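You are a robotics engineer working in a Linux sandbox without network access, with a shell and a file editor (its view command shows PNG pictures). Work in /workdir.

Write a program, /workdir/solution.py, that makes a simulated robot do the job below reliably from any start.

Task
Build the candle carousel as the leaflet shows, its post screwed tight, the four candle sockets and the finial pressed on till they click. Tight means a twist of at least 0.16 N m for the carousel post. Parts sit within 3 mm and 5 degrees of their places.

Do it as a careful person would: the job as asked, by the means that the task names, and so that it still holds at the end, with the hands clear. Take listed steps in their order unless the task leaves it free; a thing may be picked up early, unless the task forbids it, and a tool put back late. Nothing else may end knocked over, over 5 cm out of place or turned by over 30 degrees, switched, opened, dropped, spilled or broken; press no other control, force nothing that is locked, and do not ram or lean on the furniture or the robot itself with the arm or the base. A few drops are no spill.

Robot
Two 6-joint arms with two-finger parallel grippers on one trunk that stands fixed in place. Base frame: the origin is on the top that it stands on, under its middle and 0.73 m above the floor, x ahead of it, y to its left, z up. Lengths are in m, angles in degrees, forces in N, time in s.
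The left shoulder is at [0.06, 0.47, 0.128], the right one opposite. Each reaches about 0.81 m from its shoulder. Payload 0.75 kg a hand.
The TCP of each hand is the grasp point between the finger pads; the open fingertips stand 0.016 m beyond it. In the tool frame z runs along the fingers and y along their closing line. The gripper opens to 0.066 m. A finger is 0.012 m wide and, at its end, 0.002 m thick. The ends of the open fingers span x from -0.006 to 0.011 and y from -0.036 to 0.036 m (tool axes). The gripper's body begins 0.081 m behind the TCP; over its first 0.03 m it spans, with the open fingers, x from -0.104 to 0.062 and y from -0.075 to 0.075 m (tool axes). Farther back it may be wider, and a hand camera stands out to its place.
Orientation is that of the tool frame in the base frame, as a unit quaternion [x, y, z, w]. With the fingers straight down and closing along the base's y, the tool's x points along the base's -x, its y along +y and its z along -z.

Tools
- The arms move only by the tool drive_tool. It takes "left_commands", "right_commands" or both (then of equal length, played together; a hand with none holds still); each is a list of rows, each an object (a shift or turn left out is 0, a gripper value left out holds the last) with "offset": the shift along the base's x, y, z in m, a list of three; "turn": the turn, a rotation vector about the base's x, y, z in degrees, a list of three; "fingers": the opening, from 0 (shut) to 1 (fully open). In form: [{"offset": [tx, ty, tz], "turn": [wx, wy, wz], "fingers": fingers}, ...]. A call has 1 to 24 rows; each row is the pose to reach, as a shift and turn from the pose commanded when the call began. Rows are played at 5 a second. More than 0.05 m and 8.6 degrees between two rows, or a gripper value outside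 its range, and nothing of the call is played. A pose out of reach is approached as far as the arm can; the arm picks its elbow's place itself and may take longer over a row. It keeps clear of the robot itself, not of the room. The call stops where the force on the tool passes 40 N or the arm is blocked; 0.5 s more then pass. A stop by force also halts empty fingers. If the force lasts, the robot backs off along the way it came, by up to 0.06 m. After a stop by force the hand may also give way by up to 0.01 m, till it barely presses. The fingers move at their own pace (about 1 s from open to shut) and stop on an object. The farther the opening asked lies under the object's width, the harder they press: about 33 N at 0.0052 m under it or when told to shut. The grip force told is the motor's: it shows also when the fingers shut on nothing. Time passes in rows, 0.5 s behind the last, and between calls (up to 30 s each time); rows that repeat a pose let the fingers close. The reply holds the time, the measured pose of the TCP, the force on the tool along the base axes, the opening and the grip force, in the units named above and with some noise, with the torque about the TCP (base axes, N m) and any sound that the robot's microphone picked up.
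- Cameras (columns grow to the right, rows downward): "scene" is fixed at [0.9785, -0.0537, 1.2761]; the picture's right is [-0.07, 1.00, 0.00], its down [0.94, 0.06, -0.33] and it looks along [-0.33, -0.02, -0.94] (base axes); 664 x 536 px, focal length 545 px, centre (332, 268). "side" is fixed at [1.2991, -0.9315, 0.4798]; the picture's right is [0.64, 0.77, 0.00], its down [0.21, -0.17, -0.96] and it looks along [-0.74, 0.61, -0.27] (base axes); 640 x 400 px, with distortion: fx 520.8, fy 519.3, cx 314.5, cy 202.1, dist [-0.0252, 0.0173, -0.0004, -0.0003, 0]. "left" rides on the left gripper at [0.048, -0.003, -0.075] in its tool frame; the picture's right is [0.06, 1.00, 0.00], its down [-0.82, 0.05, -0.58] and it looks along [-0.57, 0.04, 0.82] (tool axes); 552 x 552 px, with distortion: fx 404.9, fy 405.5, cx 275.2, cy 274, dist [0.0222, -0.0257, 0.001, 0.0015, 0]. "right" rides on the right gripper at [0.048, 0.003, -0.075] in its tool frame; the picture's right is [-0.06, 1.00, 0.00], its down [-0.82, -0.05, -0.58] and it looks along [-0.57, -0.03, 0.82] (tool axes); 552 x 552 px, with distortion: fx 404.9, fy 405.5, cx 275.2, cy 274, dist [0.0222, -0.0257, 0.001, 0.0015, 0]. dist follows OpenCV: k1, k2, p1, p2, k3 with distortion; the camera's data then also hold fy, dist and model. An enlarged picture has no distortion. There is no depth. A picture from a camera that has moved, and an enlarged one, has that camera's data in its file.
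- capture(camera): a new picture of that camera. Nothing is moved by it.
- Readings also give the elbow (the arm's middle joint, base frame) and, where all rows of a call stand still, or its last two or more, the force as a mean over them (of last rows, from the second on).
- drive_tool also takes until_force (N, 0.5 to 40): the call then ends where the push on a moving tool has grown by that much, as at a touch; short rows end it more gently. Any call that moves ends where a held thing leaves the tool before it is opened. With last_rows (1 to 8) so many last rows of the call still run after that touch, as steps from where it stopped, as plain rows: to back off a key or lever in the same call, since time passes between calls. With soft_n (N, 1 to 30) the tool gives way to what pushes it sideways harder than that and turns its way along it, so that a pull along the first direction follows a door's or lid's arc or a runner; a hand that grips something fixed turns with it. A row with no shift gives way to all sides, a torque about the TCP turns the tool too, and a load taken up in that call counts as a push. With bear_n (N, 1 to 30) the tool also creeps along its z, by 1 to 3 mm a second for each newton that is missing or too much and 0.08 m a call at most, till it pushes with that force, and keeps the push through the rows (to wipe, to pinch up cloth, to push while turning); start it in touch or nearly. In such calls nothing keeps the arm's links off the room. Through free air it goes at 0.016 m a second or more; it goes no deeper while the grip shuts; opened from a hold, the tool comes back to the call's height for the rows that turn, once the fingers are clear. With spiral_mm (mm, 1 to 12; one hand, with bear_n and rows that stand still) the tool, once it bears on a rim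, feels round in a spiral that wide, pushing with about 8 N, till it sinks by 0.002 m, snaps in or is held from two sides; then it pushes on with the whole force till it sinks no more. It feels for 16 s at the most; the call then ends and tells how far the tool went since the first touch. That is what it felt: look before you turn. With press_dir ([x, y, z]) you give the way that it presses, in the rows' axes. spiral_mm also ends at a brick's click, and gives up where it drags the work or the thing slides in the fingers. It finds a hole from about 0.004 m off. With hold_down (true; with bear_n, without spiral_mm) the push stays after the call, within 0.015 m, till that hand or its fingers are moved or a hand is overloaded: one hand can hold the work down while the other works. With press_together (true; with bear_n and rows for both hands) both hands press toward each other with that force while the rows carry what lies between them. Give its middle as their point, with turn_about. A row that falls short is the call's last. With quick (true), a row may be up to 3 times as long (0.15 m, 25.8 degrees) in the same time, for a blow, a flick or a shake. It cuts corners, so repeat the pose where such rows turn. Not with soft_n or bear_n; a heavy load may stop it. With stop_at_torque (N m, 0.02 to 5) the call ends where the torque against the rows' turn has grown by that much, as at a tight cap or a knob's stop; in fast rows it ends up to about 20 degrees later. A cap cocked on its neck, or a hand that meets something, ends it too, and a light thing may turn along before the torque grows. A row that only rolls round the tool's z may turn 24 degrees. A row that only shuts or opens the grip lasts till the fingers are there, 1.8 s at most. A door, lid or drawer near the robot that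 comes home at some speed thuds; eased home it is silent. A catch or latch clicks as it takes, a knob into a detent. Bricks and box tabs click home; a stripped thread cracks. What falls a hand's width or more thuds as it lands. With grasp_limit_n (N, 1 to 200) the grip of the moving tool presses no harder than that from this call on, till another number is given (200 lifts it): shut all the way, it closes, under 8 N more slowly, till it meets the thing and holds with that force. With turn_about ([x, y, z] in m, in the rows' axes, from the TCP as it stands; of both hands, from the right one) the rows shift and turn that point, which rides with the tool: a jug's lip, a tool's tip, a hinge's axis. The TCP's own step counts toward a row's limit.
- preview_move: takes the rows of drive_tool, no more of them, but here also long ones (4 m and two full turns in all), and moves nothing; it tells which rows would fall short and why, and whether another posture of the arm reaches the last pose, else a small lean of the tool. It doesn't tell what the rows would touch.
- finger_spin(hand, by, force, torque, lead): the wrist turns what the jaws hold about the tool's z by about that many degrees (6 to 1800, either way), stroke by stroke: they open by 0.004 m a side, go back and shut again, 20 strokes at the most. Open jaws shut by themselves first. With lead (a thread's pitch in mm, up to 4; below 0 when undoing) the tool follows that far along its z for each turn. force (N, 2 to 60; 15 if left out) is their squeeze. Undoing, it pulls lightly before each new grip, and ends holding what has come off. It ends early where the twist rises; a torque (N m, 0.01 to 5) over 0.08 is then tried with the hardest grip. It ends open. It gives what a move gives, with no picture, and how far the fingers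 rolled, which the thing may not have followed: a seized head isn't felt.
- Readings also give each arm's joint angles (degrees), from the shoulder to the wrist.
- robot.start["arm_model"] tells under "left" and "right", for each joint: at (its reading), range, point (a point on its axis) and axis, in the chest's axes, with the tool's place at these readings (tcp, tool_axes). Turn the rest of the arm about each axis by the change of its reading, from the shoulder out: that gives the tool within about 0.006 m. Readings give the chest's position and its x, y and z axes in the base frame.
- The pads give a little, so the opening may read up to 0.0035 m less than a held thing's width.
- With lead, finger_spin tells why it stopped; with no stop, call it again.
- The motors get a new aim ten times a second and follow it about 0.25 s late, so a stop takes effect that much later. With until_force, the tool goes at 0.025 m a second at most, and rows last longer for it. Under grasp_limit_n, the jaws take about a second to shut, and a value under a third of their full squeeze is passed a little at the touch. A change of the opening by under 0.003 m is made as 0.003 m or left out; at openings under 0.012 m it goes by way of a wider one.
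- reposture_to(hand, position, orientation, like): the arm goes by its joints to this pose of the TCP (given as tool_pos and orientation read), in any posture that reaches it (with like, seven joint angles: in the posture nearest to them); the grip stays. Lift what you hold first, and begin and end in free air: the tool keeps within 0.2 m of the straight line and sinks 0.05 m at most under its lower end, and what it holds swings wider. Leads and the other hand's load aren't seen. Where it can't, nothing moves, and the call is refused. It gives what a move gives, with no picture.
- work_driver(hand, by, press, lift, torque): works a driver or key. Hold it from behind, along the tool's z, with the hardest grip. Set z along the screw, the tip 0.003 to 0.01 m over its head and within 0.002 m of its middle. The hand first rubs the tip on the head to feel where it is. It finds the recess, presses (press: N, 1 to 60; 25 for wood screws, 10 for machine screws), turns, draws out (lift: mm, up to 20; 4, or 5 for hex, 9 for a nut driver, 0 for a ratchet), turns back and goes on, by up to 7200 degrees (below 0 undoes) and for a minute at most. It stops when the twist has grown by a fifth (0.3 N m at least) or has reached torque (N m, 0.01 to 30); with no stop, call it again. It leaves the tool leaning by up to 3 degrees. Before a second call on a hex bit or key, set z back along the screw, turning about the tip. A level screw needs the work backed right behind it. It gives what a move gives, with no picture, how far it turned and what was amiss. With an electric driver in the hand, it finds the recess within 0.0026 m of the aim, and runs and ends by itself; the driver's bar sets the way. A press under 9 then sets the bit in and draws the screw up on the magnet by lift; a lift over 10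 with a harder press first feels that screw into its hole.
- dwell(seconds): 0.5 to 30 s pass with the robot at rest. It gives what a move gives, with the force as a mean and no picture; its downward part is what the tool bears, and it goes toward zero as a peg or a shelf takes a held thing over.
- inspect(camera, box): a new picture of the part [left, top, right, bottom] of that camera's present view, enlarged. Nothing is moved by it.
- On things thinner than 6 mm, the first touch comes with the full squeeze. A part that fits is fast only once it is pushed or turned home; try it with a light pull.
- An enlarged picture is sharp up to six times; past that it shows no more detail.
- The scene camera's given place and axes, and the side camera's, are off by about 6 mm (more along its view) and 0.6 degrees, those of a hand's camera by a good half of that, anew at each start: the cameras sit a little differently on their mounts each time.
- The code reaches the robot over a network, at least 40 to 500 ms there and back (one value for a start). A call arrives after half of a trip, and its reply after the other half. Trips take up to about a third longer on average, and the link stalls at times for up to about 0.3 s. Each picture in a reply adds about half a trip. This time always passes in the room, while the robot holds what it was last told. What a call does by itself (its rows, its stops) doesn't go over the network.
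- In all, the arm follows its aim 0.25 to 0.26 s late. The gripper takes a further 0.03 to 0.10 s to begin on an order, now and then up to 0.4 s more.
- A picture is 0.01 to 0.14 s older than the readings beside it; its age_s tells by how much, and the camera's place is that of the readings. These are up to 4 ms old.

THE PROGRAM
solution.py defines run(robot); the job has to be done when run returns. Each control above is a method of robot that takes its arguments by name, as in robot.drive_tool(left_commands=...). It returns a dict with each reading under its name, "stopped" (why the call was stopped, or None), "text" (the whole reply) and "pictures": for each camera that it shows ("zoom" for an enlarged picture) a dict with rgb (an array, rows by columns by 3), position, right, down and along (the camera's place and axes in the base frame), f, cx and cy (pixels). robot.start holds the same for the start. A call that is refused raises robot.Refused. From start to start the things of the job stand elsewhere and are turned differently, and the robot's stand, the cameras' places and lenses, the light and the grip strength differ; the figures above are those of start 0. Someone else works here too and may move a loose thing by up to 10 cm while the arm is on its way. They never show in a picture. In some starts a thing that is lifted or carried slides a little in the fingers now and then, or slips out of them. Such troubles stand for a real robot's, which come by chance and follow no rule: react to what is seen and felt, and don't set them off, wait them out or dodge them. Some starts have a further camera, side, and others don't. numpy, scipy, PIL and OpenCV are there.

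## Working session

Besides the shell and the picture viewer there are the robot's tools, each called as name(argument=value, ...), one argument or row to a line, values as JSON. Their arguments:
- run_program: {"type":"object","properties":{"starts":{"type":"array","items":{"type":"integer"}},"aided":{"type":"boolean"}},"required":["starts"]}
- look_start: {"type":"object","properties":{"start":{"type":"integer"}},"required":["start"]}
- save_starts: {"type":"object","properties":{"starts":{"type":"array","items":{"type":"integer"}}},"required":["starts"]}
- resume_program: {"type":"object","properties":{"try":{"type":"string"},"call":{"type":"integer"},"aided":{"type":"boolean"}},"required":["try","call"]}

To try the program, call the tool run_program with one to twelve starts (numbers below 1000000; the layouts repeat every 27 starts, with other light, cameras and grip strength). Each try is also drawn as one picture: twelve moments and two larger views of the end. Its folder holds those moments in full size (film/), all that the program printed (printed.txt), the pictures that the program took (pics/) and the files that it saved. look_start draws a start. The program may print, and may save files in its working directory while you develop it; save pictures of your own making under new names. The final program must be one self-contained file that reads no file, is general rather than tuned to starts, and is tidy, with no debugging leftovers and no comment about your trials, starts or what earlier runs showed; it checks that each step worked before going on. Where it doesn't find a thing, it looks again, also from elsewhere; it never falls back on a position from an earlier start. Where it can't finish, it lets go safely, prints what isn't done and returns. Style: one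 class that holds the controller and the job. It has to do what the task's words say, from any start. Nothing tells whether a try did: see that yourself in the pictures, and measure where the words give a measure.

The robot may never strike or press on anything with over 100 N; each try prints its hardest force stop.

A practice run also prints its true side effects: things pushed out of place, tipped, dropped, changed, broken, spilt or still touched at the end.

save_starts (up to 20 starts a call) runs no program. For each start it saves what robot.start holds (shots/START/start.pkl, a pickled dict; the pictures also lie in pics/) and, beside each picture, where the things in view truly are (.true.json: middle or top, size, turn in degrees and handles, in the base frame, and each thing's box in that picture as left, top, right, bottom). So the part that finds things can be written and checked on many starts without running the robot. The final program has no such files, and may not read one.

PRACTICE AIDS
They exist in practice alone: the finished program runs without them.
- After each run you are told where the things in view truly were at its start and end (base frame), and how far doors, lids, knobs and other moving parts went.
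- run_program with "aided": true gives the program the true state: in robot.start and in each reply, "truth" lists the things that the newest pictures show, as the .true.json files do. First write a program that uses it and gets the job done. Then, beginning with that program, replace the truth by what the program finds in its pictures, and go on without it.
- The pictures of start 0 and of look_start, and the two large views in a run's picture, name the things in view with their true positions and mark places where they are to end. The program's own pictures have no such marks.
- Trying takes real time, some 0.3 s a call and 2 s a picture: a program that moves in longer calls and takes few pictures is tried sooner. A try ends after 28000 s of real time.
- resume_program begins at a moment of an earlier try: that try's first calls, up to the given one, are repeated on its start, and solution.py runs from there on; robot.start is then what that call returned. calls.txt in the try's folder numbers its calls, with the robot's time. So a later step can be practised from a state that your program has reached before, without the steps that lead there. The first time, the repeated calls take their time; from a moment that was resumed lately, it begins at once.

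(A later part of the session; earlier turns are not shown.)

```bash
cd /workdir/dev; cat p3.py p4.py
```

```text
# ---------------------------------------------------------------------------- pictures

def camera_pose(picture):
    u, _, v = np.linalg.svd(np.array([picture["right"], picture["down"], picture["along"]]).T)
    return frame(u @ v, picture["position"])


def make_view(picture, pose):
    """A picture without distortion, with its lens and the pose of its camera."""
    lens = np.array([[picture["f"], 0, picture["cx"] - 0.5],
                     [0, picture.get("fy", picture["f"]), picture["cy"] - 0.5], [0, 0, 1]])
    rgb = np.ascontiguousarray(picture["rgb"])
    if "dist" in picture:
        rgb = cv2.undistort(rgb, lens, np.array(picture["dist"], float))
    return Record(image=cv2.GaussianBlur(rgb.astype(np.float32), (0, 0), 0.8), lens=lens, pose=pose,
                  hands=[], doubt=FIXED, edge_maps=None)


def project(view, points):
    local = apply(inverse(view.pose), points)
    return local[..., :2] / local[..., 2:] * np.diag(view.lens)[:2] + view.lens[:2, 2]


def back_project(view, pixels, height):
    """The points at a height that show at some pixels."""
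    flat = (np.asarray(pixels, float) - view.lens[:2, 2]) / np.diag(view.lens)[:2]
    rays = flat @ view.pose[:3, :2].T + view.pose[:3, 2]
    return view.pose[:3, 3] + rays * (height - view.pose[2, 3]) / rays[..., 2:]


def in_picture(view, points, border=4):
    pixels = project(view, points)
    inside = ((pixels > border) & (pixels < np.array(view.image.shape[1::-1]) - 1 - border)).all(-1)
    return inside & (apply(inverse(view.pose), points)[..., 2] > 0.02)


def pixels_per_metre(view, point):
    return view.lens[0, 0] / norm(point - view.pose[:3, 3])


def family(body, others):
    """A body and those of the others that sit on it; parts whose free turning would show are left out."""
    guests = [other for other in others if other.host is body and not other.shape.period]
    return [body] + [member for guest in guests for member in family(guest, others)]


def contour(view, members, others=()):
    """The edge points of some bodies that a view should show, with their normals in the picture."""
    eye, found = view.pose[:3, 3], []
    scale = pixels_per_metre(view, members[0].pose[:3, 3])
    for member in members:
        pose = member.pose
        for solid in member.shape.solids:
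            points, tangents, normals, rim = edges(solid, apply(inverse(pose), eye), 4 / scale)
            found.append((apply(pose, points), tangents @ pose[:3, :3].T, normals @ pose[:3, :3].T, rim))
    points, tangents, normals, rim = (np.concatenate(column) for column in zip(*found))
    keep = np.flatnonzero(in_picture(view, points))
    keep = keep[visible(points[keep] + normals[keep] * 0.12 * MM, eye, {*members, *others, *view.hands})]
    points, pixels = points[keep], project(view, points[keep])
    along = project(view, points + tangents[keep] * 0.1 * MM) - pixels
    length = norm(along, axis=1) + 1e-12
    weights = np.clip(length / (0.1 * MM * scale), 0, 1) * np.where(rim[keep], 1, 0.6)
    return Record(points=points, pixels=pixels, across=along[:, ::-1] * [-1, 1] / length[:, None],
                  weights=weights, scale=scale)


def seek_edges(view, outline, reach):
    """For each contour point, how many pixels across it the nearest clear edge lies, and how clear it is."""
    stride = max(1.0, reach / 12)
    steps = np.arange(-int(reach / stride) - 3, int(reach / stride) + 4) * stride
    image = view.image if stride < 1.5 else cv2.GaussianBlur(view.image, (0, 0), stride * 0.6)
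    lines = outline.pixels[:, None] + outline.across[:, None] * steps[:, None]
    profiles = 0
    for aside in np.array([-1.5, 0, 1.5]) * stride:
        places = (lines + (outline.across[:, ::-1] * [-aside, aside])[:, None]).astype(np.float32)
        profiles = profiles + cv2.remap(image, places, None, cv2.INTER_LINEAR, borderMode=cv2.BORDER_REPLICATE) / 3
    slopes = norm(profiles[:, 2:] - profiles[:, :-2], axis=2)
    middle = slopes[:, 1:-1]
    peaks = (middle >= slopes[:, :-2]) & (middle > slopes[:, 2:])
    strength = peaks * np.clip((middle - 4) / 16, 0, 1) * np.sqrt(middle / slopes.max(1, keepdims=True).clip(1))
    best = (strength * np.exp(-0.5 * (steps[2:-2] / (0.6 * reach)) ** 2)).argmax(1)
    row = np.arange(len(best))
    before, at, after = (slopes[row, best + k] for k in range(3))
    fine = 0.5 * (before - after) / np.minimum(before - 2 * at + after, -1e-6)
    return steps[best + 2] + stride * np.clip(fine, -1, 1), strength[row, best]


def best_shift(view, outline, reach):
    """The shift of up to reach pixels that lays a contour on edges of its own directions, and its score."""
    directions = 8
    if view.edge_maps is None:
        image = cv2.GaussianBlur(view.image, (0, 0), 1.0)
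        dx, dy = cv2.Sobel(image, -1, 1, 0) / 4, cv2.Sobel(image, -1, 0, 1) / 4
        xx, xy, yy = (dx * dx).sum(2), (dx * dy).sum(2), (dy * dy).sum(2)
        strength, angle = np.clip((np.sqrt(xx + yy) - 2.5) / 14, 0, 1), 0.5 * np.arctan2(2 * xy, xx - yy)
        view.edge_maps = [cv2.GaussianBlur(strength * np.cos(angle - k * np.pi / directions) ** 8, (0, 0), 1.5)
                          for k in range(directions)]
    reach = int(reach) + 1
    size = 2 * reach + 1
    maps = [np.pad(edge_map, reach) for edge_map in view.edge_maps]
    bins = np.round(bearing(outline.across.T) / np.pi * directions).astype(int) % directions
    scores = np.zeros((size, size), np.float32)
    for (x, y), k, weight in zip(np.round(outline.pixels).astype(int), bins, outline.weights.astype(np.float32)):
        scores += weight * maps[k][y:y + size, x:x + size]
    _, score, _, place = cv2.minMaxLoc(scores)
    return np.array(place, float) - reach, score / outline.weights.sum()


def doubt(level, height, tilt, turn):
    """How far a pose may be off: millimetres sideways and in height, degrees in tilt and turn."""
    return np.array([level * MM, level * MM, height * MM, tilt * DEG, tilt * DEG, turn * DEG])


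FIXED, STEADY = doubt(1e-3, 1e-3, 1e-4, 1e-4), doubt(1, 0.2, 0.1, 1)
RESTING, HELD = doubt(4, 0.3, 0.3, 15), doubt(1.5, 1.5, 3, 3)


def fit(views, bodies, others=(), search=0.0, reaches=(2.0, 1.2, 0.7, 0.4, 0.25, 0.25)):
    """Moves bodies and cameras, as far as their doubts allow, till the contours lie on the pictures' edges.

    With search, each contour is first shifted as a whole by up to that many metres.  Each body is
    told its match, the share of its contours that found an edge, and the covariance of its pose.
    Hosts come before their guests in the list.
    """
    things = [*bodies, *views]
    starts = [thing.pose for thing in things]
    stiffness = np.concatenate([thing.doubt for thing in things]) ** -2.0
    for reach in ([None] if search else []) + list(reaches):
        rows = []
        for (i, body), (j, view) in itertools.product(enumerate(bodies), enumerate(views, len(bodies))):
            outline = contour(view, family(body, others), [*bodies, *others])
            if outline.weights.sum() < 8:
                continue
            pixels = max(2.0, (reach or 1.0) * MM * outline.scale)
            if reach:
                offsets, clear = seek_edges(view, outline, pixels)
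            else:
                shift, score = best_shift(view, outline, search * outline.scale)
                offsets, clear = outline.across @ shift, score ** 2
            local = apply(inverse(view.pose), outline.points)
            pull = outline.across * np.diag(view.lens)[:2] / local[:, 2:]
            pull = np.c_[pull, -(pull * local[:, :2]).sum(1) / local[:, 2]] @ view.pose[:3, :3].T
            slopes = np.zeros((len(pull), len(stiffness)))
            slopes[:, 6 * i:6 * i + 6] = np.c_[pull, np.cross(outline.points - body.pose[:3, 3], pull)]
            slopes[:, 6 * j:6 * j + 6] = -np.c_[pull, np.cross(outline.points - view.pose[:3, 3], pull)]
            spread = np.full(len(pull), max(0.5, pixels / 4))
            rows.append((slopes, offsets, outline.weights, clear + 0 * spread, spread, np.full(len(pull), i)))
        for body in bodies:
            body.match, body.covariance = 0.0, np.diag(body.doubt ** 2)
        if not rows:
            return
        slopes, offsets, weights, clear, spread, owners = (np.concatenate(column) for column in zip(*rows))
        strain = np.concatenate([difference(thing.pose, start) for thing, start in zip(things, starts)])
        change = np.zeros(len(stiffness))
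        for step in range(6):
            misfit = (offsets - slopes @ change) / spread if reach or step else 0
            trust = weights * clear / (1 + misfit ** 2) / (2 * spread) ** 2
            covariance = np.linalg.inv(slopes.T @ (slopes * trust[:, None]) + np.diag(stiffness))
            change = covariance @ (slopes.T @ (trust * offsets) - stiffness * strain)
        poses = [nudged(thing.pose, part) for thing, part in zip(things, change.reshape(-1, 6))]
        for thing, pose in zip(things, poses):
            thing.pose = pose
    found = (clear > 0.05) & (np.abs(offsets - slopes @ change) < 2 * spread)
    for i, body in enumerate(bodies):
        body.match = weights[(owners == i) & found].sum() / (weights[owners == i].sum() + 1)
        body.covariance = covariance[6 * i:6 * i + 6, 6 * i:6 * i + 6]


# ---------------------------------------------------------------------------- finding things

CELL = 2 * MM
MAP_CORNER, MAP_SIZE = np.array([0.0, -0.8]), (500, 800)
BOARD = 10 * MM


def standing(body):
    return body.pose[2, 2] > np.cos(20 * DEG)


def resting_pose(shape, place, turn, lying=False):
    """The pose of a part that stands or lies with its middle over a place on a flat top."""
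    rotation = about_z(turn) @ about_y(shape.tilt if lying else 0)
    middle = rotation[:, 2] * shape.cloud[:, 2].max() / 2
    return frame(rotation, place - np.r_[middle[:2], (shape.cloud @ rotation[2]).min()])


def middle_of(body):
    return apply(body.pose, UP * body.shape.cloud[:, 2].max() / 2)


def cells(points):
    index = ((np.asarray(points)[..., :2] - MAP_CORNER) / CELL).astype(int)
    return index[..., 0].clip(0, MAP_SIZE[0] - 1), index[..., 1].clip(0, MAP_SIZE[1] - 1)


def cell_places(rows, columns, height):
    return np.stack([MAP_CORNER[0] + (rows + 0.5) * CELL, MAP_CORNER[1] + (columns + 0.5) * CELL,
                     np.full(np.shape(rows), height)], -1)


def colours(view):
    """Masks of the colours that matter, after balancing the picture on the green of the table."""
    red, green, blue = cv2.split(view.image)
    table = (green > 1.06 * red) & (green > 1.06 * blue) & (green > 1.15 * np.minimum(red, blue))
    gain = np.array([110, 140, 108]) / np.median(view.image[table], 0) if table.mean() > 0.02 else 1
    hue, depth, light = cv2.split(cv2.cvtColor((view.image * gain / 255).astype(np.float32), cv2.COLOR_RGB2HSV))
    pale = (light > 0.64) & ~table
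    return {"table": table,
            "board": (hue > 20) & (hue < 36) & (depth > 0.33) & (depth < 0.64) & (light > 0.25) & (light < 0.6),
            "wood": pale & (hue > 28) & (hue < 95) & (depth > 0.14) & (depth < 0.56),
            "white": pale & (depth < 0.14),
            "brass": (hue > 29) & (hue < 62) & (depth > 0.66) & (light > 0.15),
            "red": ((hue < 20) | (hue > 340)) & (depth > 0.5) & (light > 0.25),
            "blue": (hue > 190) & (hue < 245) & (depth > 0.33) & (light > 0.15)}


def patches(mask, least):
    """The connected patches of a mask with at least so many pixels, as (x, y) lists, largest first."""
    _, labels, stats, _ = cv2.connectedComponentsWithStats(mask.astype(np.uint8))
    areas = stats[1:, cv2.CC_STAT_AREA]
    return [np.argwhere(labels == k + 1)[:, ::-1].astype(np.int32) for k in np.argsort(-areas) if areas[k] >= least]


def stencil(view, pose, solids):
    """The silhouette of some solids as a small mask, and the pixel of its top left corner."""
    pieces = [project(view, apply(pose, piece)).clip(-2000, 3000) for solid in solids for piece in solid.pieces]
    corner = np.floor(np.vstack(pieces).min(0)).astype(int) - 4
    mask = np.zeros(np.ceil(np.vstack(pieces).max(0) - corner).astype(int)[::-1] + 5, np.uint8)
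    for piece in pieces:
        cv2.fillConvexPoly(mask, cv2.convexHull(np.round((piece - corner) * 16).astype(np.int32)), 1, shift=4)
    return mask, corner


def cover(view, bodies):
    """The pixels that show some bodies."""
    covered = np.zeros(view.image.shape[:2], np.uint8)
    for body in bodies:
        if in_picture(view, apply(body.pose, body.shape.cloud[::7]), 0).any():
            mask, corner = stencil(view, body.pose, body.shape.solids)
            covered |= cv2.warpAffine(mask, np.c_[np.eye(2), corner], covered.shape[::-1], flags=cv2.INTER_NEAREST)
    return cv2.dilate(covered, np.ones((5, 5))) > 0


def match_colour(view, evidence, shape, pose, reach):
    """Slides a part's silhouette over the evidence for its colour; gives gain, share and the shifted pose."""
    mask, corner = stencil(view, pose, shape.solids if shape is WHEEL else shape.solids[:1])
    template = 1.5 * mask - 0.5 * cv2.dilate(mask, np.ones((5, 5)))
    window = cv2.warpAffine(evidence, np.c_[np.eye(2), reach - corner], tuple(np.add(mask.shape[::-1], 2 * reach)),
                            flags=cv2.INTER_NEAREST)
    _, gain, _, place = cv2.minMaxLoc(cv2.matchTemplate(window, template.astype(np.float32), cv2.TM_CCORR))
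    middle = middle_of(Body(shape, pose))
    moved = back_project(view, project(view, middle) + place - reach, middle[2])
    return gain, gain / template.clip(0).sum(), shifted(pose, moved - middle)


def find_turn(view, body, others, span, step=2.5 * DEG):
    """Turns a body about its axis, within a span, to where it and its guests best fit the picture."""
    start, scores = body.pose, {}
    for turn in sorted(np.arange(-span / 2, span / 2, step), key=abs):
        body.pose = start @ frame(about_z(turn))
        outline = contour(view, family(body, others), others)
        scores[turn] = (best_shift(view, outline, 0)[1] - 0.2) * outline.weights.sum() if len(outline.points) else 0
    body.pose = start @ frame(about_z(max(scores, key=scores.get)))


def settle_on(view, body, ground):
    """Slides a body along its line of sight till it rests on the ground."""
    middle = middle_of(body)
    rise = ground.height[cells(middle)] - apply(body.pose, body.shape.cloud)[:, 2].min()
    body.pose = shifted(body.pose, back_project(view, project(view, middle), middle[2] + rise) - middle)


def explain(view, patch, evidence, shapes, ground, known):
    """The body that best explains a patch of colour, or None."""
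    pixel = patch.mean(0)
    place = back_project(view, pixel, BOARD)
    if not ground.near_table[cells(place)]:
        return None
    area = len(patch) / pixels_per_metre(view, place) ** 2
    guesses = []
    for shape in shapes:
        if area < 0.2 * shape.area:
            continue
        attitudes = [(turn, False) for turn in (np.arange(0, 45, 5) * DEG if shape is WHEEL else [0])]
        attitudes += [(turn, True) for turn in np.arange(0, 360, 8 if shape is POST else 20) * DEG if shape.tilt]
        for turn, lying in attitudes:
            body = Body(shape, resting_pose(shape, place, turn, lying))
            middle = middle_of(body)
            body.pose = shifted(body.pose, back_project(view, pixel, middle[2]) - middle)
            body.gain, body.share, body.pose = match_colour(view, evidence, shape, body.pose,
                                                            int(np.ptp(patch, axis=0).max() / 2) + 2)
            if body.share > 0.35:
                guesses.append(body)
    guesses.sort(key=lambda guess: -guess.gain)
    guesses = [body for body in guesses[:5] if body.gain > 0.75 * guesses[0].gain]
    for body in guesses:
        settle_on(view, body, ground)
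        fit([view], [body], known, reaches=(3, 2, 1.2))
        if body.shape in (BASE, TURNTABLE):
            find_turn(view, body, known, body.shape.period)
            fit([view], [body], known, reaches=(2, 1.2))
        body.gain, body.share, _ = match_colour(view, evidence, body.shape, body.pose, 1)
    return max((body for body in guesses if body.match > 0.4 and body.share > 0.4),
               key=lambda body: body.gain * body.match, default=None)


def evidence_for(masks, colour, covered):
    """Per pixel: 1 for the colour, less than 0 against it, 0 where something else is known to be."""
    against = np.where(masks["table"] | masks["board"], -1.0, -0.3)
    return (np.where(masks[colour], 1.0, against) * ~covered).astype(np.float32)


def spot(view, shapes, ground, known):
    """The bodies of some shapes that a view shows apart from the known ones."""
    masks, found = colours(view), []
    covered = cover(view, [*known, *view.hands])
    inner = np.array(view.image.shape[1::-1]) - 2
    for colour in ("wood", "white", "red", "blue", "brass"):
        wanted = [shape for shape in shapes if shape.colour == colour]
        if not wanted:
            continue
        least = 0.2 * min(shape.area for shape in wanted) * (view.lens[0, 0] / view.pose[2, 3]) ** 2
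        closed = cv2.morphologyEx(masks[colour].astype(np.uint8), cv2.MORPH_CLOSE, np.ones((3, 3))) > 0
        queue = patches(closed & ~covered, least)
        while queue:
            patch = queue.pop(0)
            patch = patch[~covered[patch[:, 1], patch[:, 0]]]
            if len(patch) < least or patch.min() < 2 or (patch.max(0) >= inner).any():
                continue
            body = explain(view, patch, evidence_for(masks, colour, covered), wanted, ground, [*known, *found])
            if body:
                found.append(body)
                covered |= cover(view, [body])
                queue.append(patch)
    return found


def map_ground(view):
    """The table and the boards on it as a height map, from a view of the whole."""
    masks = colours(view)
    rows, columns = np.indices(MAP_SIZE)

    def from_above(colour, height, grain):
        pixels = project(view, cell_places(rows, columns, height)).astype(np.float32)
        seen = cv2.remap(masks[colour].astype(np.float32), pixels, None, cv2.INTER_LINEAR) > 0.5
        return cv2.morphologyEx(seen.astype(np.uint8), cv2.MORPH_OPEN, np.ones((grain, grain)))

    green = patches(from_above("table", 0.0, 5), 0.02 / CELL ** 2)
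    if not green:
        raise Setback("the table is not in sight")
    table, boards = np.zeros(MAP_SIZE, np.uint8), np.zeros(MAP_SIZE, np.uint8)
    cv2.fillConvexPoly(table, cv2.convexHull(np.vstack(green)), 1)
    for patch in patches(from_above("board", BOARD, 3) & cv2.erode(table, np.ones((5, 5))), 0.015 / CELL ** 2):
        cv2.fillConvexPoly(boards, np.round(cv2.boxPoints(cv2.minAreaRect(patch))).astype(np.int32), 1)
    rim = np.nonzero(boards - cv2.erode(boards, np.ones((3, 3))))
    return Record(height=boards * BOARD, rim=cell_places(*rim, BOARD - 3 * MM)[::2],
                  near_table=cv2.dilate(table, np.ones((25, 25))) > 0,
                  flat=(cv2.erode(table - boards * table, np.ones((25, 25))) | cv2.erode(boards, np.ones((25, 25)))) > 0)


def obstacle(name, points, pose, step):
    solid = block(np.array(points) / MM)
    return Body(Record(name=name, solids=[solid], cloud=surface(solid, step)), pose)


def find_leaflet(view, ground):
    """The leaflet on its stand as an obstacle, found by its lower edge; none if it is not there."""
    for patch in patches(colours(view)["white"], 500):
        corners = back_project(view, cv2.approxPolyDP(cv2.convexHull(patch), 3, True)[:, 0], 0.0)
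        start, end = max(zip(corners, np.roll(corners, -1, 0)),
                         key=lambda edge: abs(edge[1][1] - edge[0][1]) * (edge[0][0] + edge[1][0]))
        width = norm(end - start)
        if width > 0.2 and ground.near_table[cells((start + end) / 2)]:
            side = [(0.002, 0.0), (-0.155, 0.255), (-0.16, 0.252), (-0.003, 0.0)]
            points = [(x, y, z) for x, z in side for y in (-width / 2, width / 2)]
            turn = bearing((end - start) * np.sign(end[1] - start[1])) - np.pi / 2
            return [obstacle("leaflet", points, frame(about_z(turn), (start + end) / 2), 8 * MM)]
    return []


def find_rack(candles):
    """The rack as an obstacle, known by the row of candles that stands in it."""
    feet = [candle.pose[:3, 3] for candle in candles if standing(candle)]
    feet = [foot for foot in feet if any(0.03 < norm(foot - other) < 0.055 for other in feet)]
    if not feet:
        return []
    start, end = max(itertools.combinations(feet, 2), key=lambda pair: norm(pair[1] - pair[0]))
    points = box((-0.02, norm(end - start) + 0.02), (-0.015, 0.015), (0.0, 0.016))
    return [obstacle("rack", points, frame(about_z(bearing(end - start)), start), 4 * MM)]
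```

```bash
cd /workdir/dev; cat p5.py p6.py
```

```text
# ---------------------------------------------------------------------------- planning

FAR = 0.04
STAND_OFF = 0.05
LIFT = 0.03
HOVER = 0.012
EMPTY = 1.5 * MM
PATIENCE = 10
GAPE = 9 * MM
REGRASP = 3.0


def make_room(bodies, ground):
    """What an arm has to keep clear of."""
    points = np.vstack([ground.rim, *(apply(body.pose, body.shape.cloud) for body in bodies)])
    points = points[points[:, 2] > 2 * MM]
    return Record(bodies=bodies, points=points, squares=(points ** 2).sum(1), ground=ground)


def slack(room, bodies, least=FAR):
    """How much more room than they need some bodies have, up to a limit."""
    for body in bodies:
        for solid in body.shape.blocks:
            corners, centre = apply(body.pose, solid.vertices), apply(body.pose, solid.centre)
            reach = solid.radius + max(least, 0) + body.shape.margin
            near = room.points[room.squares - room.points @ (2 * centre) < reach ** 2 - centre @ centre]
            gap = (corners[:, 2] - room.ground.height[cells(corners)]).min() + 1.5 * MM
            if len(near):
                normals = body.pose[:3, :3] @ solid.planes[:, :3].T
                gap = min(gap, (normals.T @ near.T + (solid.planes[:, 3] - body.pose[:3, 3] @ normals)[:, None]).max(0).min())
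            least = min(least, gap - body.shape.margin)
    return least


def awkwardness(joints):
    """A cost for a posture: the elbow and the wrist should be bent, and the forearm not twisted."""
    _, _, elbow, twist, wrist, roll = joints / DEG
    return (max(0, 55 - elbow) / 20) ** 2 + (max(0, 32 - wrist) / 16) ** 2 + (twist / 70) ** 2 + (roll / 160) ** 2


def grasp(height, lean, point=PAD):
    """The pose of the tool on a part, with a point of the fingers at a height on its axis and leaning off it."""
    axes = pointing(0, lean * DEG)
    return frame(axes, UP * height - axes @ point)


def squared(pose):
    """The pose turned about its z axis till its y axis is level."""
    axis = pose[:3, 2]
    return frame(about_z(bearing(axis)) @ about_y(angle_between(axis, UP)), pose[:3, 3])


def backed_off(tool, distance):
    return shifted(tool, -distance * tool[:3, 2])


def best_hold(side, grip, body, opening, rise, room, skews=(0,)):
    """The best way for an arm to have a grip on a body, to come and go, and to raise it; None if there is none."""
    pose, ways, best = squared(body.pose), [], None
    upright = abs(pose[2, 2]) > np.cos(30 * DEG)
    grip = frame(about_z(np.pi / 2 - bearing(grip[:3, 1]))) @ grip
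    for turn, skew in itertools.product(*((range(0, 360, 12), [0]) if upright else ((0, -10, 10, 180, 170, 190), skews))):
        tool = pose @ frame(about_z(turn * DEG)) @ grip
        tool = nudged(tool @ frame(position=PAD), [0, 0, 0, 0, 0, skew * DEG]) @ frame(position=-PAD)
        joints = backward(side, tool) if tool[2, 2] < -np.cos(67 * DEG) else None
        if joints is not None:
            ways.append((awkwardness(joints) + 2 * (1 + tool[2, 2]) ** 2 + 20 * tool[2, 1] ** 2 + abs(skew) / 4, tool, joints))
    for cost, tool, joints in sorted(ways, key=lambda way: way[0]):
        if best and cost > best.cost:
            break
        others = [backed_off(tool, STAND_OFF), backed_off(tool, STAND_OFF / 3), shifted(tool, UP * rise)]
        postures = [joints] + [backward(side, other) for other in others]
        least = 4 * MM if all(angles is not None for angles in postures) else 0
        for angles in postures:
            if least > 0:
                least = slack(room, limbs(side, angles, opening), least)
        if least > 0:
            cost += ((4 * MM - least) / (3 * MM)) ** 2 + awkwardness(postures[-1]) / 3
            if not best or cost < best.cost:
                best = Record(side=side, body=body, grip=grip, tool=tool, cost=cost)
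    return best


def all_holds(body, rise, room, choices=None, skews=(0,)):
    """The best hold on a body for each arm and lean that has one."""
    choices = itertools.product(SHOULDERS, range(-175, 180, 5)) if choices is None else choices
    height, width = body.shape.grip
    found = {(side, lean): best_hold(side, grasp(height, lean), body, width + GAPE, rise, room, skews) for side, lean in choices}
    return {choice: hold for choice, hold in found.items() if hold}


def best_carry(start, goal):
    """The cost, first hold and goal of the cheapest way to carry a part straight from one place to another."""
    plans = [(hold.cost + goal.holds[side, lean].cost + (lean < 10), hold, goal)
             for (side, lean), hold in start.holds.items() if (side, lean) in goal.holds]
    return min(plans, key=lambda plan: plan[0], default=(np.inf, None, None))


def find_sweeps(hub, grips, opening, room, enough):
    """The ways to swing a hand clockwise round the axis of a hub; wide and easy ones have more merit."""
    sweeps = []
    for side, grip in itertools.product(SHOULDERS, grips):
        run = []
        for angle in bearing(SHOULDERS[side] - hub[:3, 3]) + np.arange(-180, 362, 3) * DEG:
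            tool = hub @ frame(about_z(angle)) @ grip
            joints, before = backward(side, tool), backward(side, backed_off(tool, 0.03))
            if (joints is not None and before is not None and awkwardness(joints) < 2.5
                    and (not run or np.abs(joints - run[-1][1]).max() < 15 * DEG)
                    and slack(room, limbs(side, joints, opening), 2 * MM) > 0):
                run.append((angle, joints))
                continue
            while len(run) > 1 and run[-1][0] - run[0][0] > enough:
                run.pop(0 if awkwardness(run[0][1]) > awkwardness(run[-1][1]) else -1)
            if len(run) > 7:
                angles, postures = zip(*run)
                merit = np.ptp(angles) / enough - 0.1 * np.mean([awkwardness(joints) for joints in postures])
                sweeps.append(Record(side=side, grip=grip, opening=opening, start=angles[-1], end=angles[0],
                                     postures=postures, merit=merit))
            run = []
    return sweeps


def best_brace(sweep, base, bodies, ground):
    """The best way for the other arm to press its shut fingertips on the base during a sweep, or None."""
    side = next(side for side in SHOULDERS if side != sweep.side)
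    crowd = [body for joints in (*sweep.postures[::5], sweep.postures[-1]) for body in limbs(sweep.side, joints, sweep.opening)]
    room = make_room([*bodies, *crowd], ground)
    spots = [Body(BASE, frame(position=polar(radius, angle * DEG, 16 * MM)), base)
             for radius in (0.055, 0.083) for angle in range(0, 360, 15)]
    holds = [best_hold(side, grasp(6 * MM, lean, TIP), spot, 0.0, 0.03, room) for spot in spots for lean in (20, 35, 50)]
    return min(filter(None, holds), key=lambda hold: hold.cost, default=None)


def posture(side, tool):
    """The joint angles for a pose close to one that was planned."""
    joints = backward(side, tool, 9 * DEG)
    if joints is None:
        raise Setback("a place is out of reach")
    return joints


def lifted(side, joints, height):
    """The posture with the tool raised to a height, drawn in toward the shoulder as far as needed."""
    tool = forward(side, joints)
    for pull in np.arange(0, 0.25, 0.01):
        raised = backward(side, shifted(tool, polar(-pull, joints[0], max(0, height - tool[2, 3]))), 3 * DEG)
        if raised is not None:
            return raised
    return joints


def straight(side, start, end):
    """Postures that take the tool along a straight line."""
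    change = difference(end, start)
    count = int(max(norm(change[:3]) / 0.01, norm(change[3:]) / (4 * DEG))) + 1
    return [posture(side, nudged(start, change * (k + 1) / count)) for k in range(count)]


def spaced(side, route, pace, turn=5 * DEG):
    """Postures along a route, evenly spaced so that no step of the tool is longer than a pace or a turn."""
    fine = np.vstack([np.linspace(a, b, int(np.abs(b - a).max() / (3 * DEG)) + 1, endpoint=False)
                      for a, b in zip(route, route[1:])] + [route[-1]])
    poses = [forward(side, joints) for joints in fine]
    steps = [difference(b, a) for a, b in zip(poses, poses[1:])]
    marks = np.cumsum([0] + [max(norm(step[:3]) / pace, norm(step[3:]) / turn, 1e-9) for step in steps])
    return np.array([np.interp(np.linspace(0, marks[-1], int(marks[-1]) + 2), marks, column) for column in fine.T]).T


def find_route(side, start, end, slack_at, wanted):
    """The lowest way from one posture to another that keeps the wanted distance from things."""
    best = (-np.inf, None)
    ends = [(forward(side, joints)[:3, 3], slack_at(joints)) for joints in (start, end)]
    for height in (0.0, 0.12, 0.16, 0.2, 0.24, 0.28, 0.33, 0.38):
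        route = [start, lifted(side, start, height), lifted(side, end, height), end]
        spare = FAR
        for joints in spaced(side, route, 0.015):
            place = forward(side, joints)[:3, 3]
            needed = min(wanted, *(free - 1 * MM + 0.1 * norm(place - point) for point, free in ends))
            free = slack_at(joints)
            spare = min(spare, free - needed if free > min(0, needed) else free - wanted - FAR)
            if spare < best[0]:
                break
        best = max(best, (spare, route), key=lambda entry: entry[0])
        if spare >= 0:
            break
    if best[0] < -wanted - FAR:
        raise Setback("there is no free way for the arm")
    return best[1][1:]


def find_spots(room):
    """Free places to set a part down: some between the arms and some near each of them."""
    ground = room.ground
    places = cell_places(*(8 * np.array(np.nonzero(ground.flat[::8, ::8]))), 0.0)
    places[:, 2] = ground.height[cells(places)]
    above = room.points[room.points[:, 2] > ground.height[cells(room.points)] + 3 * MM]
    free = cKDTree(above[:, :2]).query(places[:, :2])[0]
    reach = np.array([norm(places[:, :2] - shoulder[:2], axis=1) for shoulder in SHOULDERS.values()])
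    spots = []
    for count, remoteness in ((4, reach.max(0)), (2, abs(reach[0] - 0.42)), (2, abs(reach[1] - 0.42))):
        cost = np.where((free > 0.03) & (places[:, 0] > 0.3), remoteness - 3 * np.minimum(free, 0.06), np.inf)
        for _ in range(count):
            if np.isfinite(cost.min()):
                spots.append(places[cost.argmin()])
                cost[norm(places - spots[-1], axis=1) < 0.06] = np.inf
    return spots


def find_stops(shape, room, lying):
    """Poses in which a part can be set down, standing or lying."""
    poses = [resting_pose(shape, place, turn * DEG, lying)
             for place in find_spots(room) for turn in (range(0, 360, 60) if lying else [0])]
    return [Body(shape, pose, depth=0.0) for pose in poses if slack(room, [Body(shape, shifted(pose, UP * 0.01))]) > 4 * MM]


def plan_carry(part, seats, room, lying):
    """The cost, first hold and goal of the cheapest way to get a part seated by way of one or two stops."""
    rest = make_room([body for body in room.bodies if body is not part], room.ground)
    stops = find_stops(part.shape, rest, False) + (find_stops(part.shape, rest, True) if lying else [])
    for stop in stops:
        stop.holds = all_holds(stop, LIFT, rest, {choice for body in (part, *seats) for choice in body.holds})
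        stop.ahead = min(best_carry(stop, seat)[0] for seat in seats) + REGRASP
    plans = []
    for stop in stops:
        cost, hold, _ = best_carry(part, stop)
        ahead = min(stop.ahead, *(best_carry(stop, other)[0] + REGRASP + other.ahead for other in stops))
        plans.append((cost + ahead, hold, stop))
    return min(plans, key=lambda plan: plan[0], default=(np.inf, None, None))


# ---------------------------------------------------------------------------- calibration

def calibration_postures(side, target, slack_at, count=9):
    """Safe postures whose pictures of a target tell the most about an arm, in a short order."""
    sight, random, choices = unit(np.array([-0.42, 0.0, 0.91])), np.random.default_rng(0), []
    for azimuth, lean, roll, distance in random.uniform((-80, -15, -100, 0.24), (80, 75, 100, 0.42), (3000, 4)):
        axes = pointing(bearing(target - SHOULDERS[side]) + azimuth * DEG, lean * DEG, roll * DEG)
        tool = frame(axes, target - axes @ (sight * distance + (0.048, 0, -0.075)))
        joints = backward(side, tool)
        if len(choices) < 150 and joints is not None and awkwardness(joints) < 2 and tool[2, 3] > 0.15 and slack_at(joints) > 0.055:
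            slopes = np.c_[jacobian(side, joints) * 3 * DEG, np.vstack([axes, 0 * axes]) * 4 * MM]
            slopes[:3] += np.cross(slopes[3:].T, target - tool[:3, 3]).T
            choices.append((joints, np.c_[slopes / doubt(0.7, 0.7, 0.3, 0.3)[:, None], 15 * np.eye(6)[:, [0, 1, 5]]]))
    known, chosen = np.eye(12), []
    for _ in range(min(count, len(choices))):
        k = np.argmax([np.linalg.slogdet(known + slopes.T @ slopes)[1] for _, slopes in choices])
        joints, slopes = choices.pop(k)
        known += slopes.T @ slopes
        chosen.append(joints)
    ordered = [chosen.pop(np.argmax([forward(side, joints)[2, 3] for joints in chosen]))]
    while chosen:
        ordered.append(chosen.pop(np.argmin(norm(np.array(chosen) - ordered[-1], axis=1))))
    return ordered


def sight_base(view, pose, others, search):
    """Where a view sees the base, in the camera's axes, and the weights of that; both None if it does not."""
    body = Body(BASE, pose)
    body.doubt = doubt(30, 30, 6, 6)
    if search:
        fit([view], [body], others, search, reaches=(14, 9, 6, 4, 2.5, 1.5))
        find_turn(view, body, others, 30 * DEG, 1 * DEG)
    fit([view], [body], others, reaches=(2.5, 1.5, 1, 0.6, 0.4))
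    if body.match < 0.5:
        return None, None
    covariance = body.covariance + np.diag(doubt(0.4, 0.4, 0.15, 0.15) ** 2)
    return inverse(view.pose) @ body.pose, np.linalg.cholesky(np.linalg.inv(covariance)).T


def solve_calibration(samples, base, eye):
    """Joint offsets, camera mounts, the scene camera and the base that best explain sightings of the base."""
    spread = np.r_[np.tile(np.r_[np.full(6, 3 * DEG), doubt(4, 4, 0.4, 0.4)], 2), doubt(6, 10, 0.6, 0.6), doubt(50, 0.01, 0.01, 20)]

    def unpack(unknowns):
        *arms, scene, place = (unknowns * spread).reshape(6, 6)
        return dict(zip(SHOULDERS, (arms[:2], arms[2:]))), nudged(eye, scene), nudged(base, place)

    def misfit(unknowns):
        arms, scene, place = unpack(unknowns)
        rows = [unknowns]
        for sample in samples:
            camera = scene
            if sample.side:
                offsets, mount = arms[sample.side]
                camera = forward(sample.side, sample.reading + offsets) @ nudged(sample.mount, mount)
            errors = sample.weights @ difference(camera @ sample.seen, place)
            rows.append(errors / (1 + errors @ errors / 40) ** 0.25)
        return np.concatenate(rows)

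    return unpack(least_squares(misfit, np.zeros(36), method="lm", ftol=1e-5).x)
```

```bash
cd /workdir/dev; cat p7.py
```

```text
# ---------------------------------------------------------------------------- the robot

# A joint lags behind its command by a sag under its load and, against its motion, by a play due to friction.
# The lag is linear in 30 numbers that are learned on the way: see lag_terms.
STIFFNESS = np.array([120, 190, 220, 65, 60, 14.4])
LAG = np.r_[np.zeros(12), -0.5 / STIFFNESS, np.array([0.15, 0.7, 0.45, 0.13, 0.17, 0.08, 0, 0.08, 0.02, 0, 0, 0]) * DEG]
LAG_SPREAD = np.r_[doubt(3, 8, 1, 1), np.full(6, 0.05 * DEG), 0.4 / STIFFNESS,
                   np.array([0.05, 0.3, 0.2, 0.04, 0.05, 0.03, 0, 0.04, 0.02, 0, 0, 0]) * DEG]
LAG_DRIFT = np.r_[np.zeros(6), np.full(6, 0.015 * DEG), np.zeros(18)]
SCATTER = doubt(0.5, 0.5, 0.13, 0.13)


def torques(slopes, lever, weight):
    """The joint torques of a weight that hangs on a lever from the tool."""
    return slopes.T @ np.r_[-weight * UP, np.cross(lever, -weight * UP)]


def lag_terms(side, joints, ways, push=0.0):
    """The terms of the joints' lag: the first command's offset, a bias, the sag, and the play with and without load."""
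    upper, fore, _, tool = chain(side, joints)
    slopes = jacobian(side, joints)
    load = sum(torques(slopes, apply(link, centre) - tool[:3, 3], weight) * (np.arange(6) < count)
               for link, centre, weight, count in ((upper, (0.02, 0, 0.2), 8, 2), (fore, (0, 0, 0.17), 7.5, 3),
                                                   (tool, (-0.012, 0, -0.11), 9, 6)))
    back = np.linalg.inv(slopes)
    borne = np.abs(load - torques(slopes, np.zeros(3), push))
    return np.c_[back[:, :3], back[:, 3:] @ tool[:3, :3], np.eye(6), np.diag(load), np.diag(ways), np.diag(ways * borne)]


class Carousel:
    """Drives the two arms and builds the carousel."""

    def __init__(self, robot):
        self.robot = robot
        self.arms = {side: Record(side=side, offsets=np.zeros(6), trim=np.zeros(6), held=None, shut=False, failures=0,
                                  lag=LAG, lag_doubt=np.diag(LAG_SPREAD ** 2)) for side in SHOULDERS}
        self.clicks = 0
        self.note(robot.start)
        for side, arm in self.arms.items():
            arm.command = arm.reading
            arm.given_mount = arm.mount = inverse(arm.tool) @ camera_pose(robot.start["pictures"][side])
        self.given_eye = self.eye = camera_pose(robot.start["pictures"]["scene"])
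        self.base, self.ground, self.calibrated = None, None, False
        self.fixtures, self.loose, self.seats = [], [], []

    def bodies(self):
        """All that is known to be on the table."""
        held = [arm.held for arm in self.arms.values()]
        built = [self.base, *(seat for seat in self.seats if seat.filled)] if self.base else []
        return [body for body in (*self.fixtures, *built, *self.loose) if body not in held]

    def other(self, arm):
        return next(other for other in self.arms.values() if other is not arm)

    # ------------------------------------------------------------------------ moving

    def update(self, arm):
        """Works out where an arm and its load truly are."""
        arm.joints = arm.reading + arm.offsets + arm.trim
        arm.tool = forward(arm.side, arm.joints)
        arm.limbs = limbs(arm.side, arm.joints, arm.opening)
        if arm.held:
            arm.held.pose = arm.tool @ inverse(arm.grip)

    def note(self, reply):
        """Takes in the readings of a reply; the tool's pose refines the coarser joint angles."""
        self.clicks += any(sound in str(reply.get("heard")) for sound in ("snap", "click"))
        for side, arm in self.arms.items():
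            joints = np.delete(reply[side + "_joint angles"], 2) * DEG * JOINT_SIGNS[side]
            tool = frame(Rotation.from_quat(reply[side + "_orientation"]).as_matrix(), reply[side + "_tool_pos"])
            arm.reading = joints + joint_change(side, joints, tool, 0.3 * DEG)
            arm.opening, arm.squeeze = reply[side + "_gripper_width"], reply[side + "_grasp_force"]
            arm.torques = jacobian(side, arm.reading).T @ np.r_[reply[side + "_wrist_force"], reply[side + "_ft_torque"]]
            self.update(arm)
        return reply

    def drive(self, arm, commands):
        """Plays a list of joint commands as rows."""
        poses = [forward(arm.side, arm.command)]
        for start, end in zip([arm.command, *commands], commands):
            poses += [forward(arm.side, joints) for joints in spaced(arm.side, [start, end], 0.045, 8 * DEG)[1:]]
        for first in range(0, len(poses) - 1, 24):
            changes = [difference(pose, poses[first]) for pose in poses[first + 1:first + 25]]
            rows = [{"offset": change[:3].tolist(), "turn": (change[3:] / DEG).tolist()} for change in changes]
            stopped = self.note(self.robot.drive_tool(**{arm.side + "_commands": rows}))["stopped"]
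            if stopped:
                known = np.arange(len(LAG)) >= 6
                arm.command, arm.lag = arm.reading, arm.lag * known
                arm.lag_doubt = arm.lag_doubt * np.outer(known, known) + np.diag(np.r_[(LAG_SPREAD[:6] / 3) ** 2, 0 * LAG[6:]])
                raise Setback(f"the {arm.side} arm was stopped: {stopped}")
        arm.command = commands[-1]

    def follow(self, arm, postures, pace=0.03, push=0.0, free=True):
        """Leads the joints through postures, ahead by their lag, and pushes down with so many newtons."""
        path = spaced(arm.side, [arm.reading, *(joints - arm.offsets - arm.trim for joints in postures)], pace)
        strains = [torques(jacobian(arm.side, joints), forward(arm.side, joints)[:3, :3] @ PAD, push) / STIFFNESS
                   for joints in path]
        ways = np.clip((np.diff(path, axis=0) + (strains[-1] if len(path) == 2 else 0)) / (0.04 * DEG), -1, 1)
        commands = [joints + strain + lag_terms(arm.side, joints, way, push) @ arm.lag
                    for joints, strain, way in zip(path, strains, [ways[0], *ways])]
        rest = path[-1] + strains[-1] + lag_terms(arm.side, path[-1], np.zeros(6)) @ arm.lag
        before = arm.reading
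        self.drive(arm, commands + [commands[-1], rest])
        if free and not push:
            self.learn_lag(arm, path[-1], ways[-1] * (np.abs(ways[-1]) == 1) * (np.abs(path[-1] - before) > 0.1 * DEG))

    def learn_lag(self, arm, aim, ways):
        """Corrects the lag by how far the joints that moved ended from their aim (a Kalman filter)."""
        moved = ways != 0
        terms, back = lag_terms(arm.side, aim, ways)[moved], np.linalg.inv(jacobian(arm.side, aim))[moved]
        miss = (aim - arm.reading)[moved]
        arm.lag_doubt = arm.lag_doubt + np.diag(LAG_DRIFT ** 2)
        expected = terms @ arm.lag_doubt @ terms.T + back * SCATTER ** 2 @ back.T + np.eye(len(miss)) * (0.05 * DEG) ** 2
        surprise = miss @ np.linalg.solve(expected, miss)
        gain = arm.lag_doubt @ terms.T @ np.linalg.inv(expected) / max(1.0, surprise / 20)
        arm.lag = arm.lag + gain @ miss
        arm.lag_doubt = arm.lag_doubt - gain @ terms @ arm.lag_doubt

    def move(self, arm, tool, tolerance=2 * MM, pace=0.012):
        """Takes the tool along a straight line to a pose, and corrects it till it is within a tolerance."""
        for _ in range(6):
            if norm(difference(tool, arm.tool) * [1, 1, 0.6, 0.04, 0.04, 0.04]) < tolerance:
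                break
            self.follow(arm, straight(arm.side, arm.tool, tool), pace)

    def lower(self, arm, tool, step=2.5 * MM):
        """Lowers the tool in steps along a line to a pose or onto what stops it."""
        stalls = 0
        while stalls < 2 and (left := arm.tool[2, 3] - tool[2, 3]) > 0.3 * MM:
            drop = min(step, max(left, 1.5 * MM))
            self.follow(arm, straight(arm.side, arm.tool, shifted(tool, UP * (left - drop))), push=1.5 * stalls, free=False)
            stalls = stalls + 1 if tool[2, 3] + left - arm.tool[2, 3] < 0.3 * drop else 0

    def bear_down(self, arm, tool, pushes):
        """Pushes down at a pose with one force after another, till something clicks."""
        clicks, fix = self.clicks, np.zeros(6)
        for push in pushes:
            if self.clicks == clicks:
                self.follow(arm, [posture(arm.side, nudged(tool, fix))], push=push)
                fix[:2] = np.clip(fix + 0.5 * difference(tool, arm.tool), -3 * MM, 3 * MM)[:2]

    def relax(self, arm):
        """Takes the strain out of an arm where it stands."""
        self.drive(arm, [arm.reading + lag_terms(arm.side, arm.reading, np.zeros(6)) @ arm.lag])

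    def set_fingers(self, arm, opening):
        row = {"fingers": min(1.0, opening / WIDEST)}
        arm.shut = not opening
        self.note(self.robot.drive_tool(**{arm.side + "_commands": [row, row]}))

    def slack_for(self, arm, least=FAR):
        """A function that tells how much room an arm and its load have in a posture."""
        room = make_room(self.bodies() + self.other(arm).limbs, self.ground)

        def slack_at(joints):
            load = [Body(arm.held.shape, forward(arm.side, joints) @ inverse(arm.grip))] if arm.held else []
            return slack(room, limbs(arm.side, joints, arm.opening) + load, least)
        return slack_at

    def travel(self, arm, joints):
        """Takes an arm to a posture, over whatever is in the way."""
        arm.trim = np.zeros(6)
        self.update(arm)
        wanted = 0.02 if self.calibrated else 0.05
        self.follow(arm, find_route(arm.side, arm.joints, joints, self.slack_for(arm, wanted), wanted))

    def park(self, arm):
        way = np.sign(SHOULDERS[arm.side][1])
        joints = backward(arm.side, frame(pointing(way * 35 * DEG, 10 * DEG), (0.28, way * 0.62, 0.3)))
        if np.abs(joints - arm.joints).max() < 10 * DEG:
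            return
        if self.ground is None:
            self.follow(arm, [lifted(arm.side, arm.joints, 0.33), joints])
        else:
            self.travel(arm, joints)

    def take_turn(self, side):
        """The arm of a side, with the other one out of its way."""
        self.park(self.other(self.arms[side]))
        return self.arms[side]

    def withdraw(self, arm):
        """Draws an empty hand out from among the things, backward or upward, whichever leaves more room."""
        slack_at, ways = self.slack_for(arm, 0.01), []
        if slack_at(arm.joints) >= 0.01:
            return
        for way in (-arm.tool[:3, 2], unit(UP - arm.tool[:3, 2]), UP):
            path = [backward(arm.side, shifted(arm.tool, way * STAND_OFF * share), 5 * DEG) for share in (0.15, 0.4, 0.7, 1)]
            if all(joints is not None for joints in path):
                ways.append((sum(map(slack_at, path)), path))
        if ways:
            self.follow(arm, max(ways, key=lambda way: way[0])[1], 0.006)

    # ------------------------------------------------------------------------ looking

    def hand_view(self, arm):
        picture = self.robot.capture(camera=arm.side)["pictures"][arm.side]
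        view = make_view(picture, arm.tool @ arm.mount)
        view.hands = arm.limbs[:2] + self.other(arm).limbs
        return view

    def scene_view(self, points=None):
        """A picture from the scene camera, enlarged to take in some points if they are given."""
        if points is None:
            picture = self.robot.capture(camera="scene")["pictures"]["scene"]
        else:
            whole = make_view(self.robot.start["pictures"]["scene"], self.eye)
            pixels, size = project(whole, points), np.array(whole.image.shape[1::-1])
            span = size * min(1.0, max(1 / 6, *np.ptp(pixels, axis=0) / size))
            corner = ((pixels.min(0) + pixels.max(0) - span) / 2).clip(0, size - span)
            picture = self.robot.inspect(camera="scene", box=np.r_[corner, corner + span].round().astype(int).tolist())["pictures"]["zoom"]
        view = make_view(picture, self.eye)
        view.hands = [body for arm in self.arms.values() for body in arm.limbs]
        return view

    def calibrate(self):
        """Finds the joints' offsets and the cameras' true places from pictures of the base."""
        first_guess = self.base.pose
        others = [body for body in self.bodies() if body is not self.base]

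        def sight(sample, search):
            arm = self.arms.get(sample.side)
            sample.view.pose = forward(arm.side, sample.reading + arm.offsets) @ arm.mount if arm else self.eye
            sample.seen, sample.weights = sight_base(sample.view, self.base.pose, others, search)

        def solve():
            seen = [sample for sample in samples if sample.seen is not None]
            arms, self.eye, self.base.pose = solve_calibration(seen, first_guess, self.given_eye)
            for side, (offsets, mount) in arms.items():
                arm = self.arms[side]
                arm.offsets, arm.mount = offsets, nudged(arm.given_mount, mount)
                self.update(arm)

        samples = [Record(side=None, view=self.scene_view(apply(self.base.pose, BASE.cloud * 1.15)))]
        sight(samples[0], 0.01)
        for side in SHOULDERS:
            arm = self.take_turn(side)
            for joints in calibration_postures(side, self.base.pose[:3, 3], self.slack_for(arm, 0.06)):
                self.travel(arm, joints)
                samples.append(Record(side=side, view=self.hand_view(arm), reading=arm.reading, mount=arm.given_mount))
                samples[-1].view.hands = []
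                sight(samples[-1], 0.08)
                solve()
        for sample in samples:
            sight(sample, 0.0)
        solve()
        self.park(arm)
        check = Body(BASE, self.base.pose)
        fit([self.scene_view(apply(check.pose, BASE.cloud * 1.15))], [check], others, 0.01)
        if check.match < 0.5 or norm(check.pose[:3, 3] - self.base.pose[:3, 3]) > 2 * MM:
            raise Setback("the base moved while the cameras were calibrated on it")
        if any(sum(sample.side == side and sample.seen is not None for sample in samples) < 5 for side in SHOULDERS):
            raise Setback("a hand's camera saw too little of the base")
        self.calibrated = True

    def measure(self, arm, doubts, search=0.0, scene=True):
        """Fits bodies, given with their doubts, to new pictures, and corrects the arm's place and its grip."""
        bodies, views = list(doubts), [self.hand_view(arm)]
        for body in bodies:
            body.doubt = doubts[body]
        views[0].doubt = doubt(1.0, 1.0, 0.25, 0.25)
        if scene:
            views.append(self.scene_view(np.vstack([apply(body.pose, body.shape.cloud[::5]) for body in bodies])))
        others = [body for body in self.bodies() if body not in bodies]
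        fit(views, bodies, others, search)
        for body in bodies:
            if body.shape.period and body.doubt[5] > 5 * DEG:
                find_turn(views[0], body, [other for other in (*bodies, *others) if other is not body], 30 * DEG)
                fit(views, bodies, others)
        tool = views[0].pose @ inverse(arm.mount)
        arm.trim = arm.trim + joint_change(arm.side, arm.joints, tool, 2 * DEG)
        if arm.held in bodies:
            arm.grip = inverse(arm.held.pose) @ tool
        self.update(arm)
        return views
```

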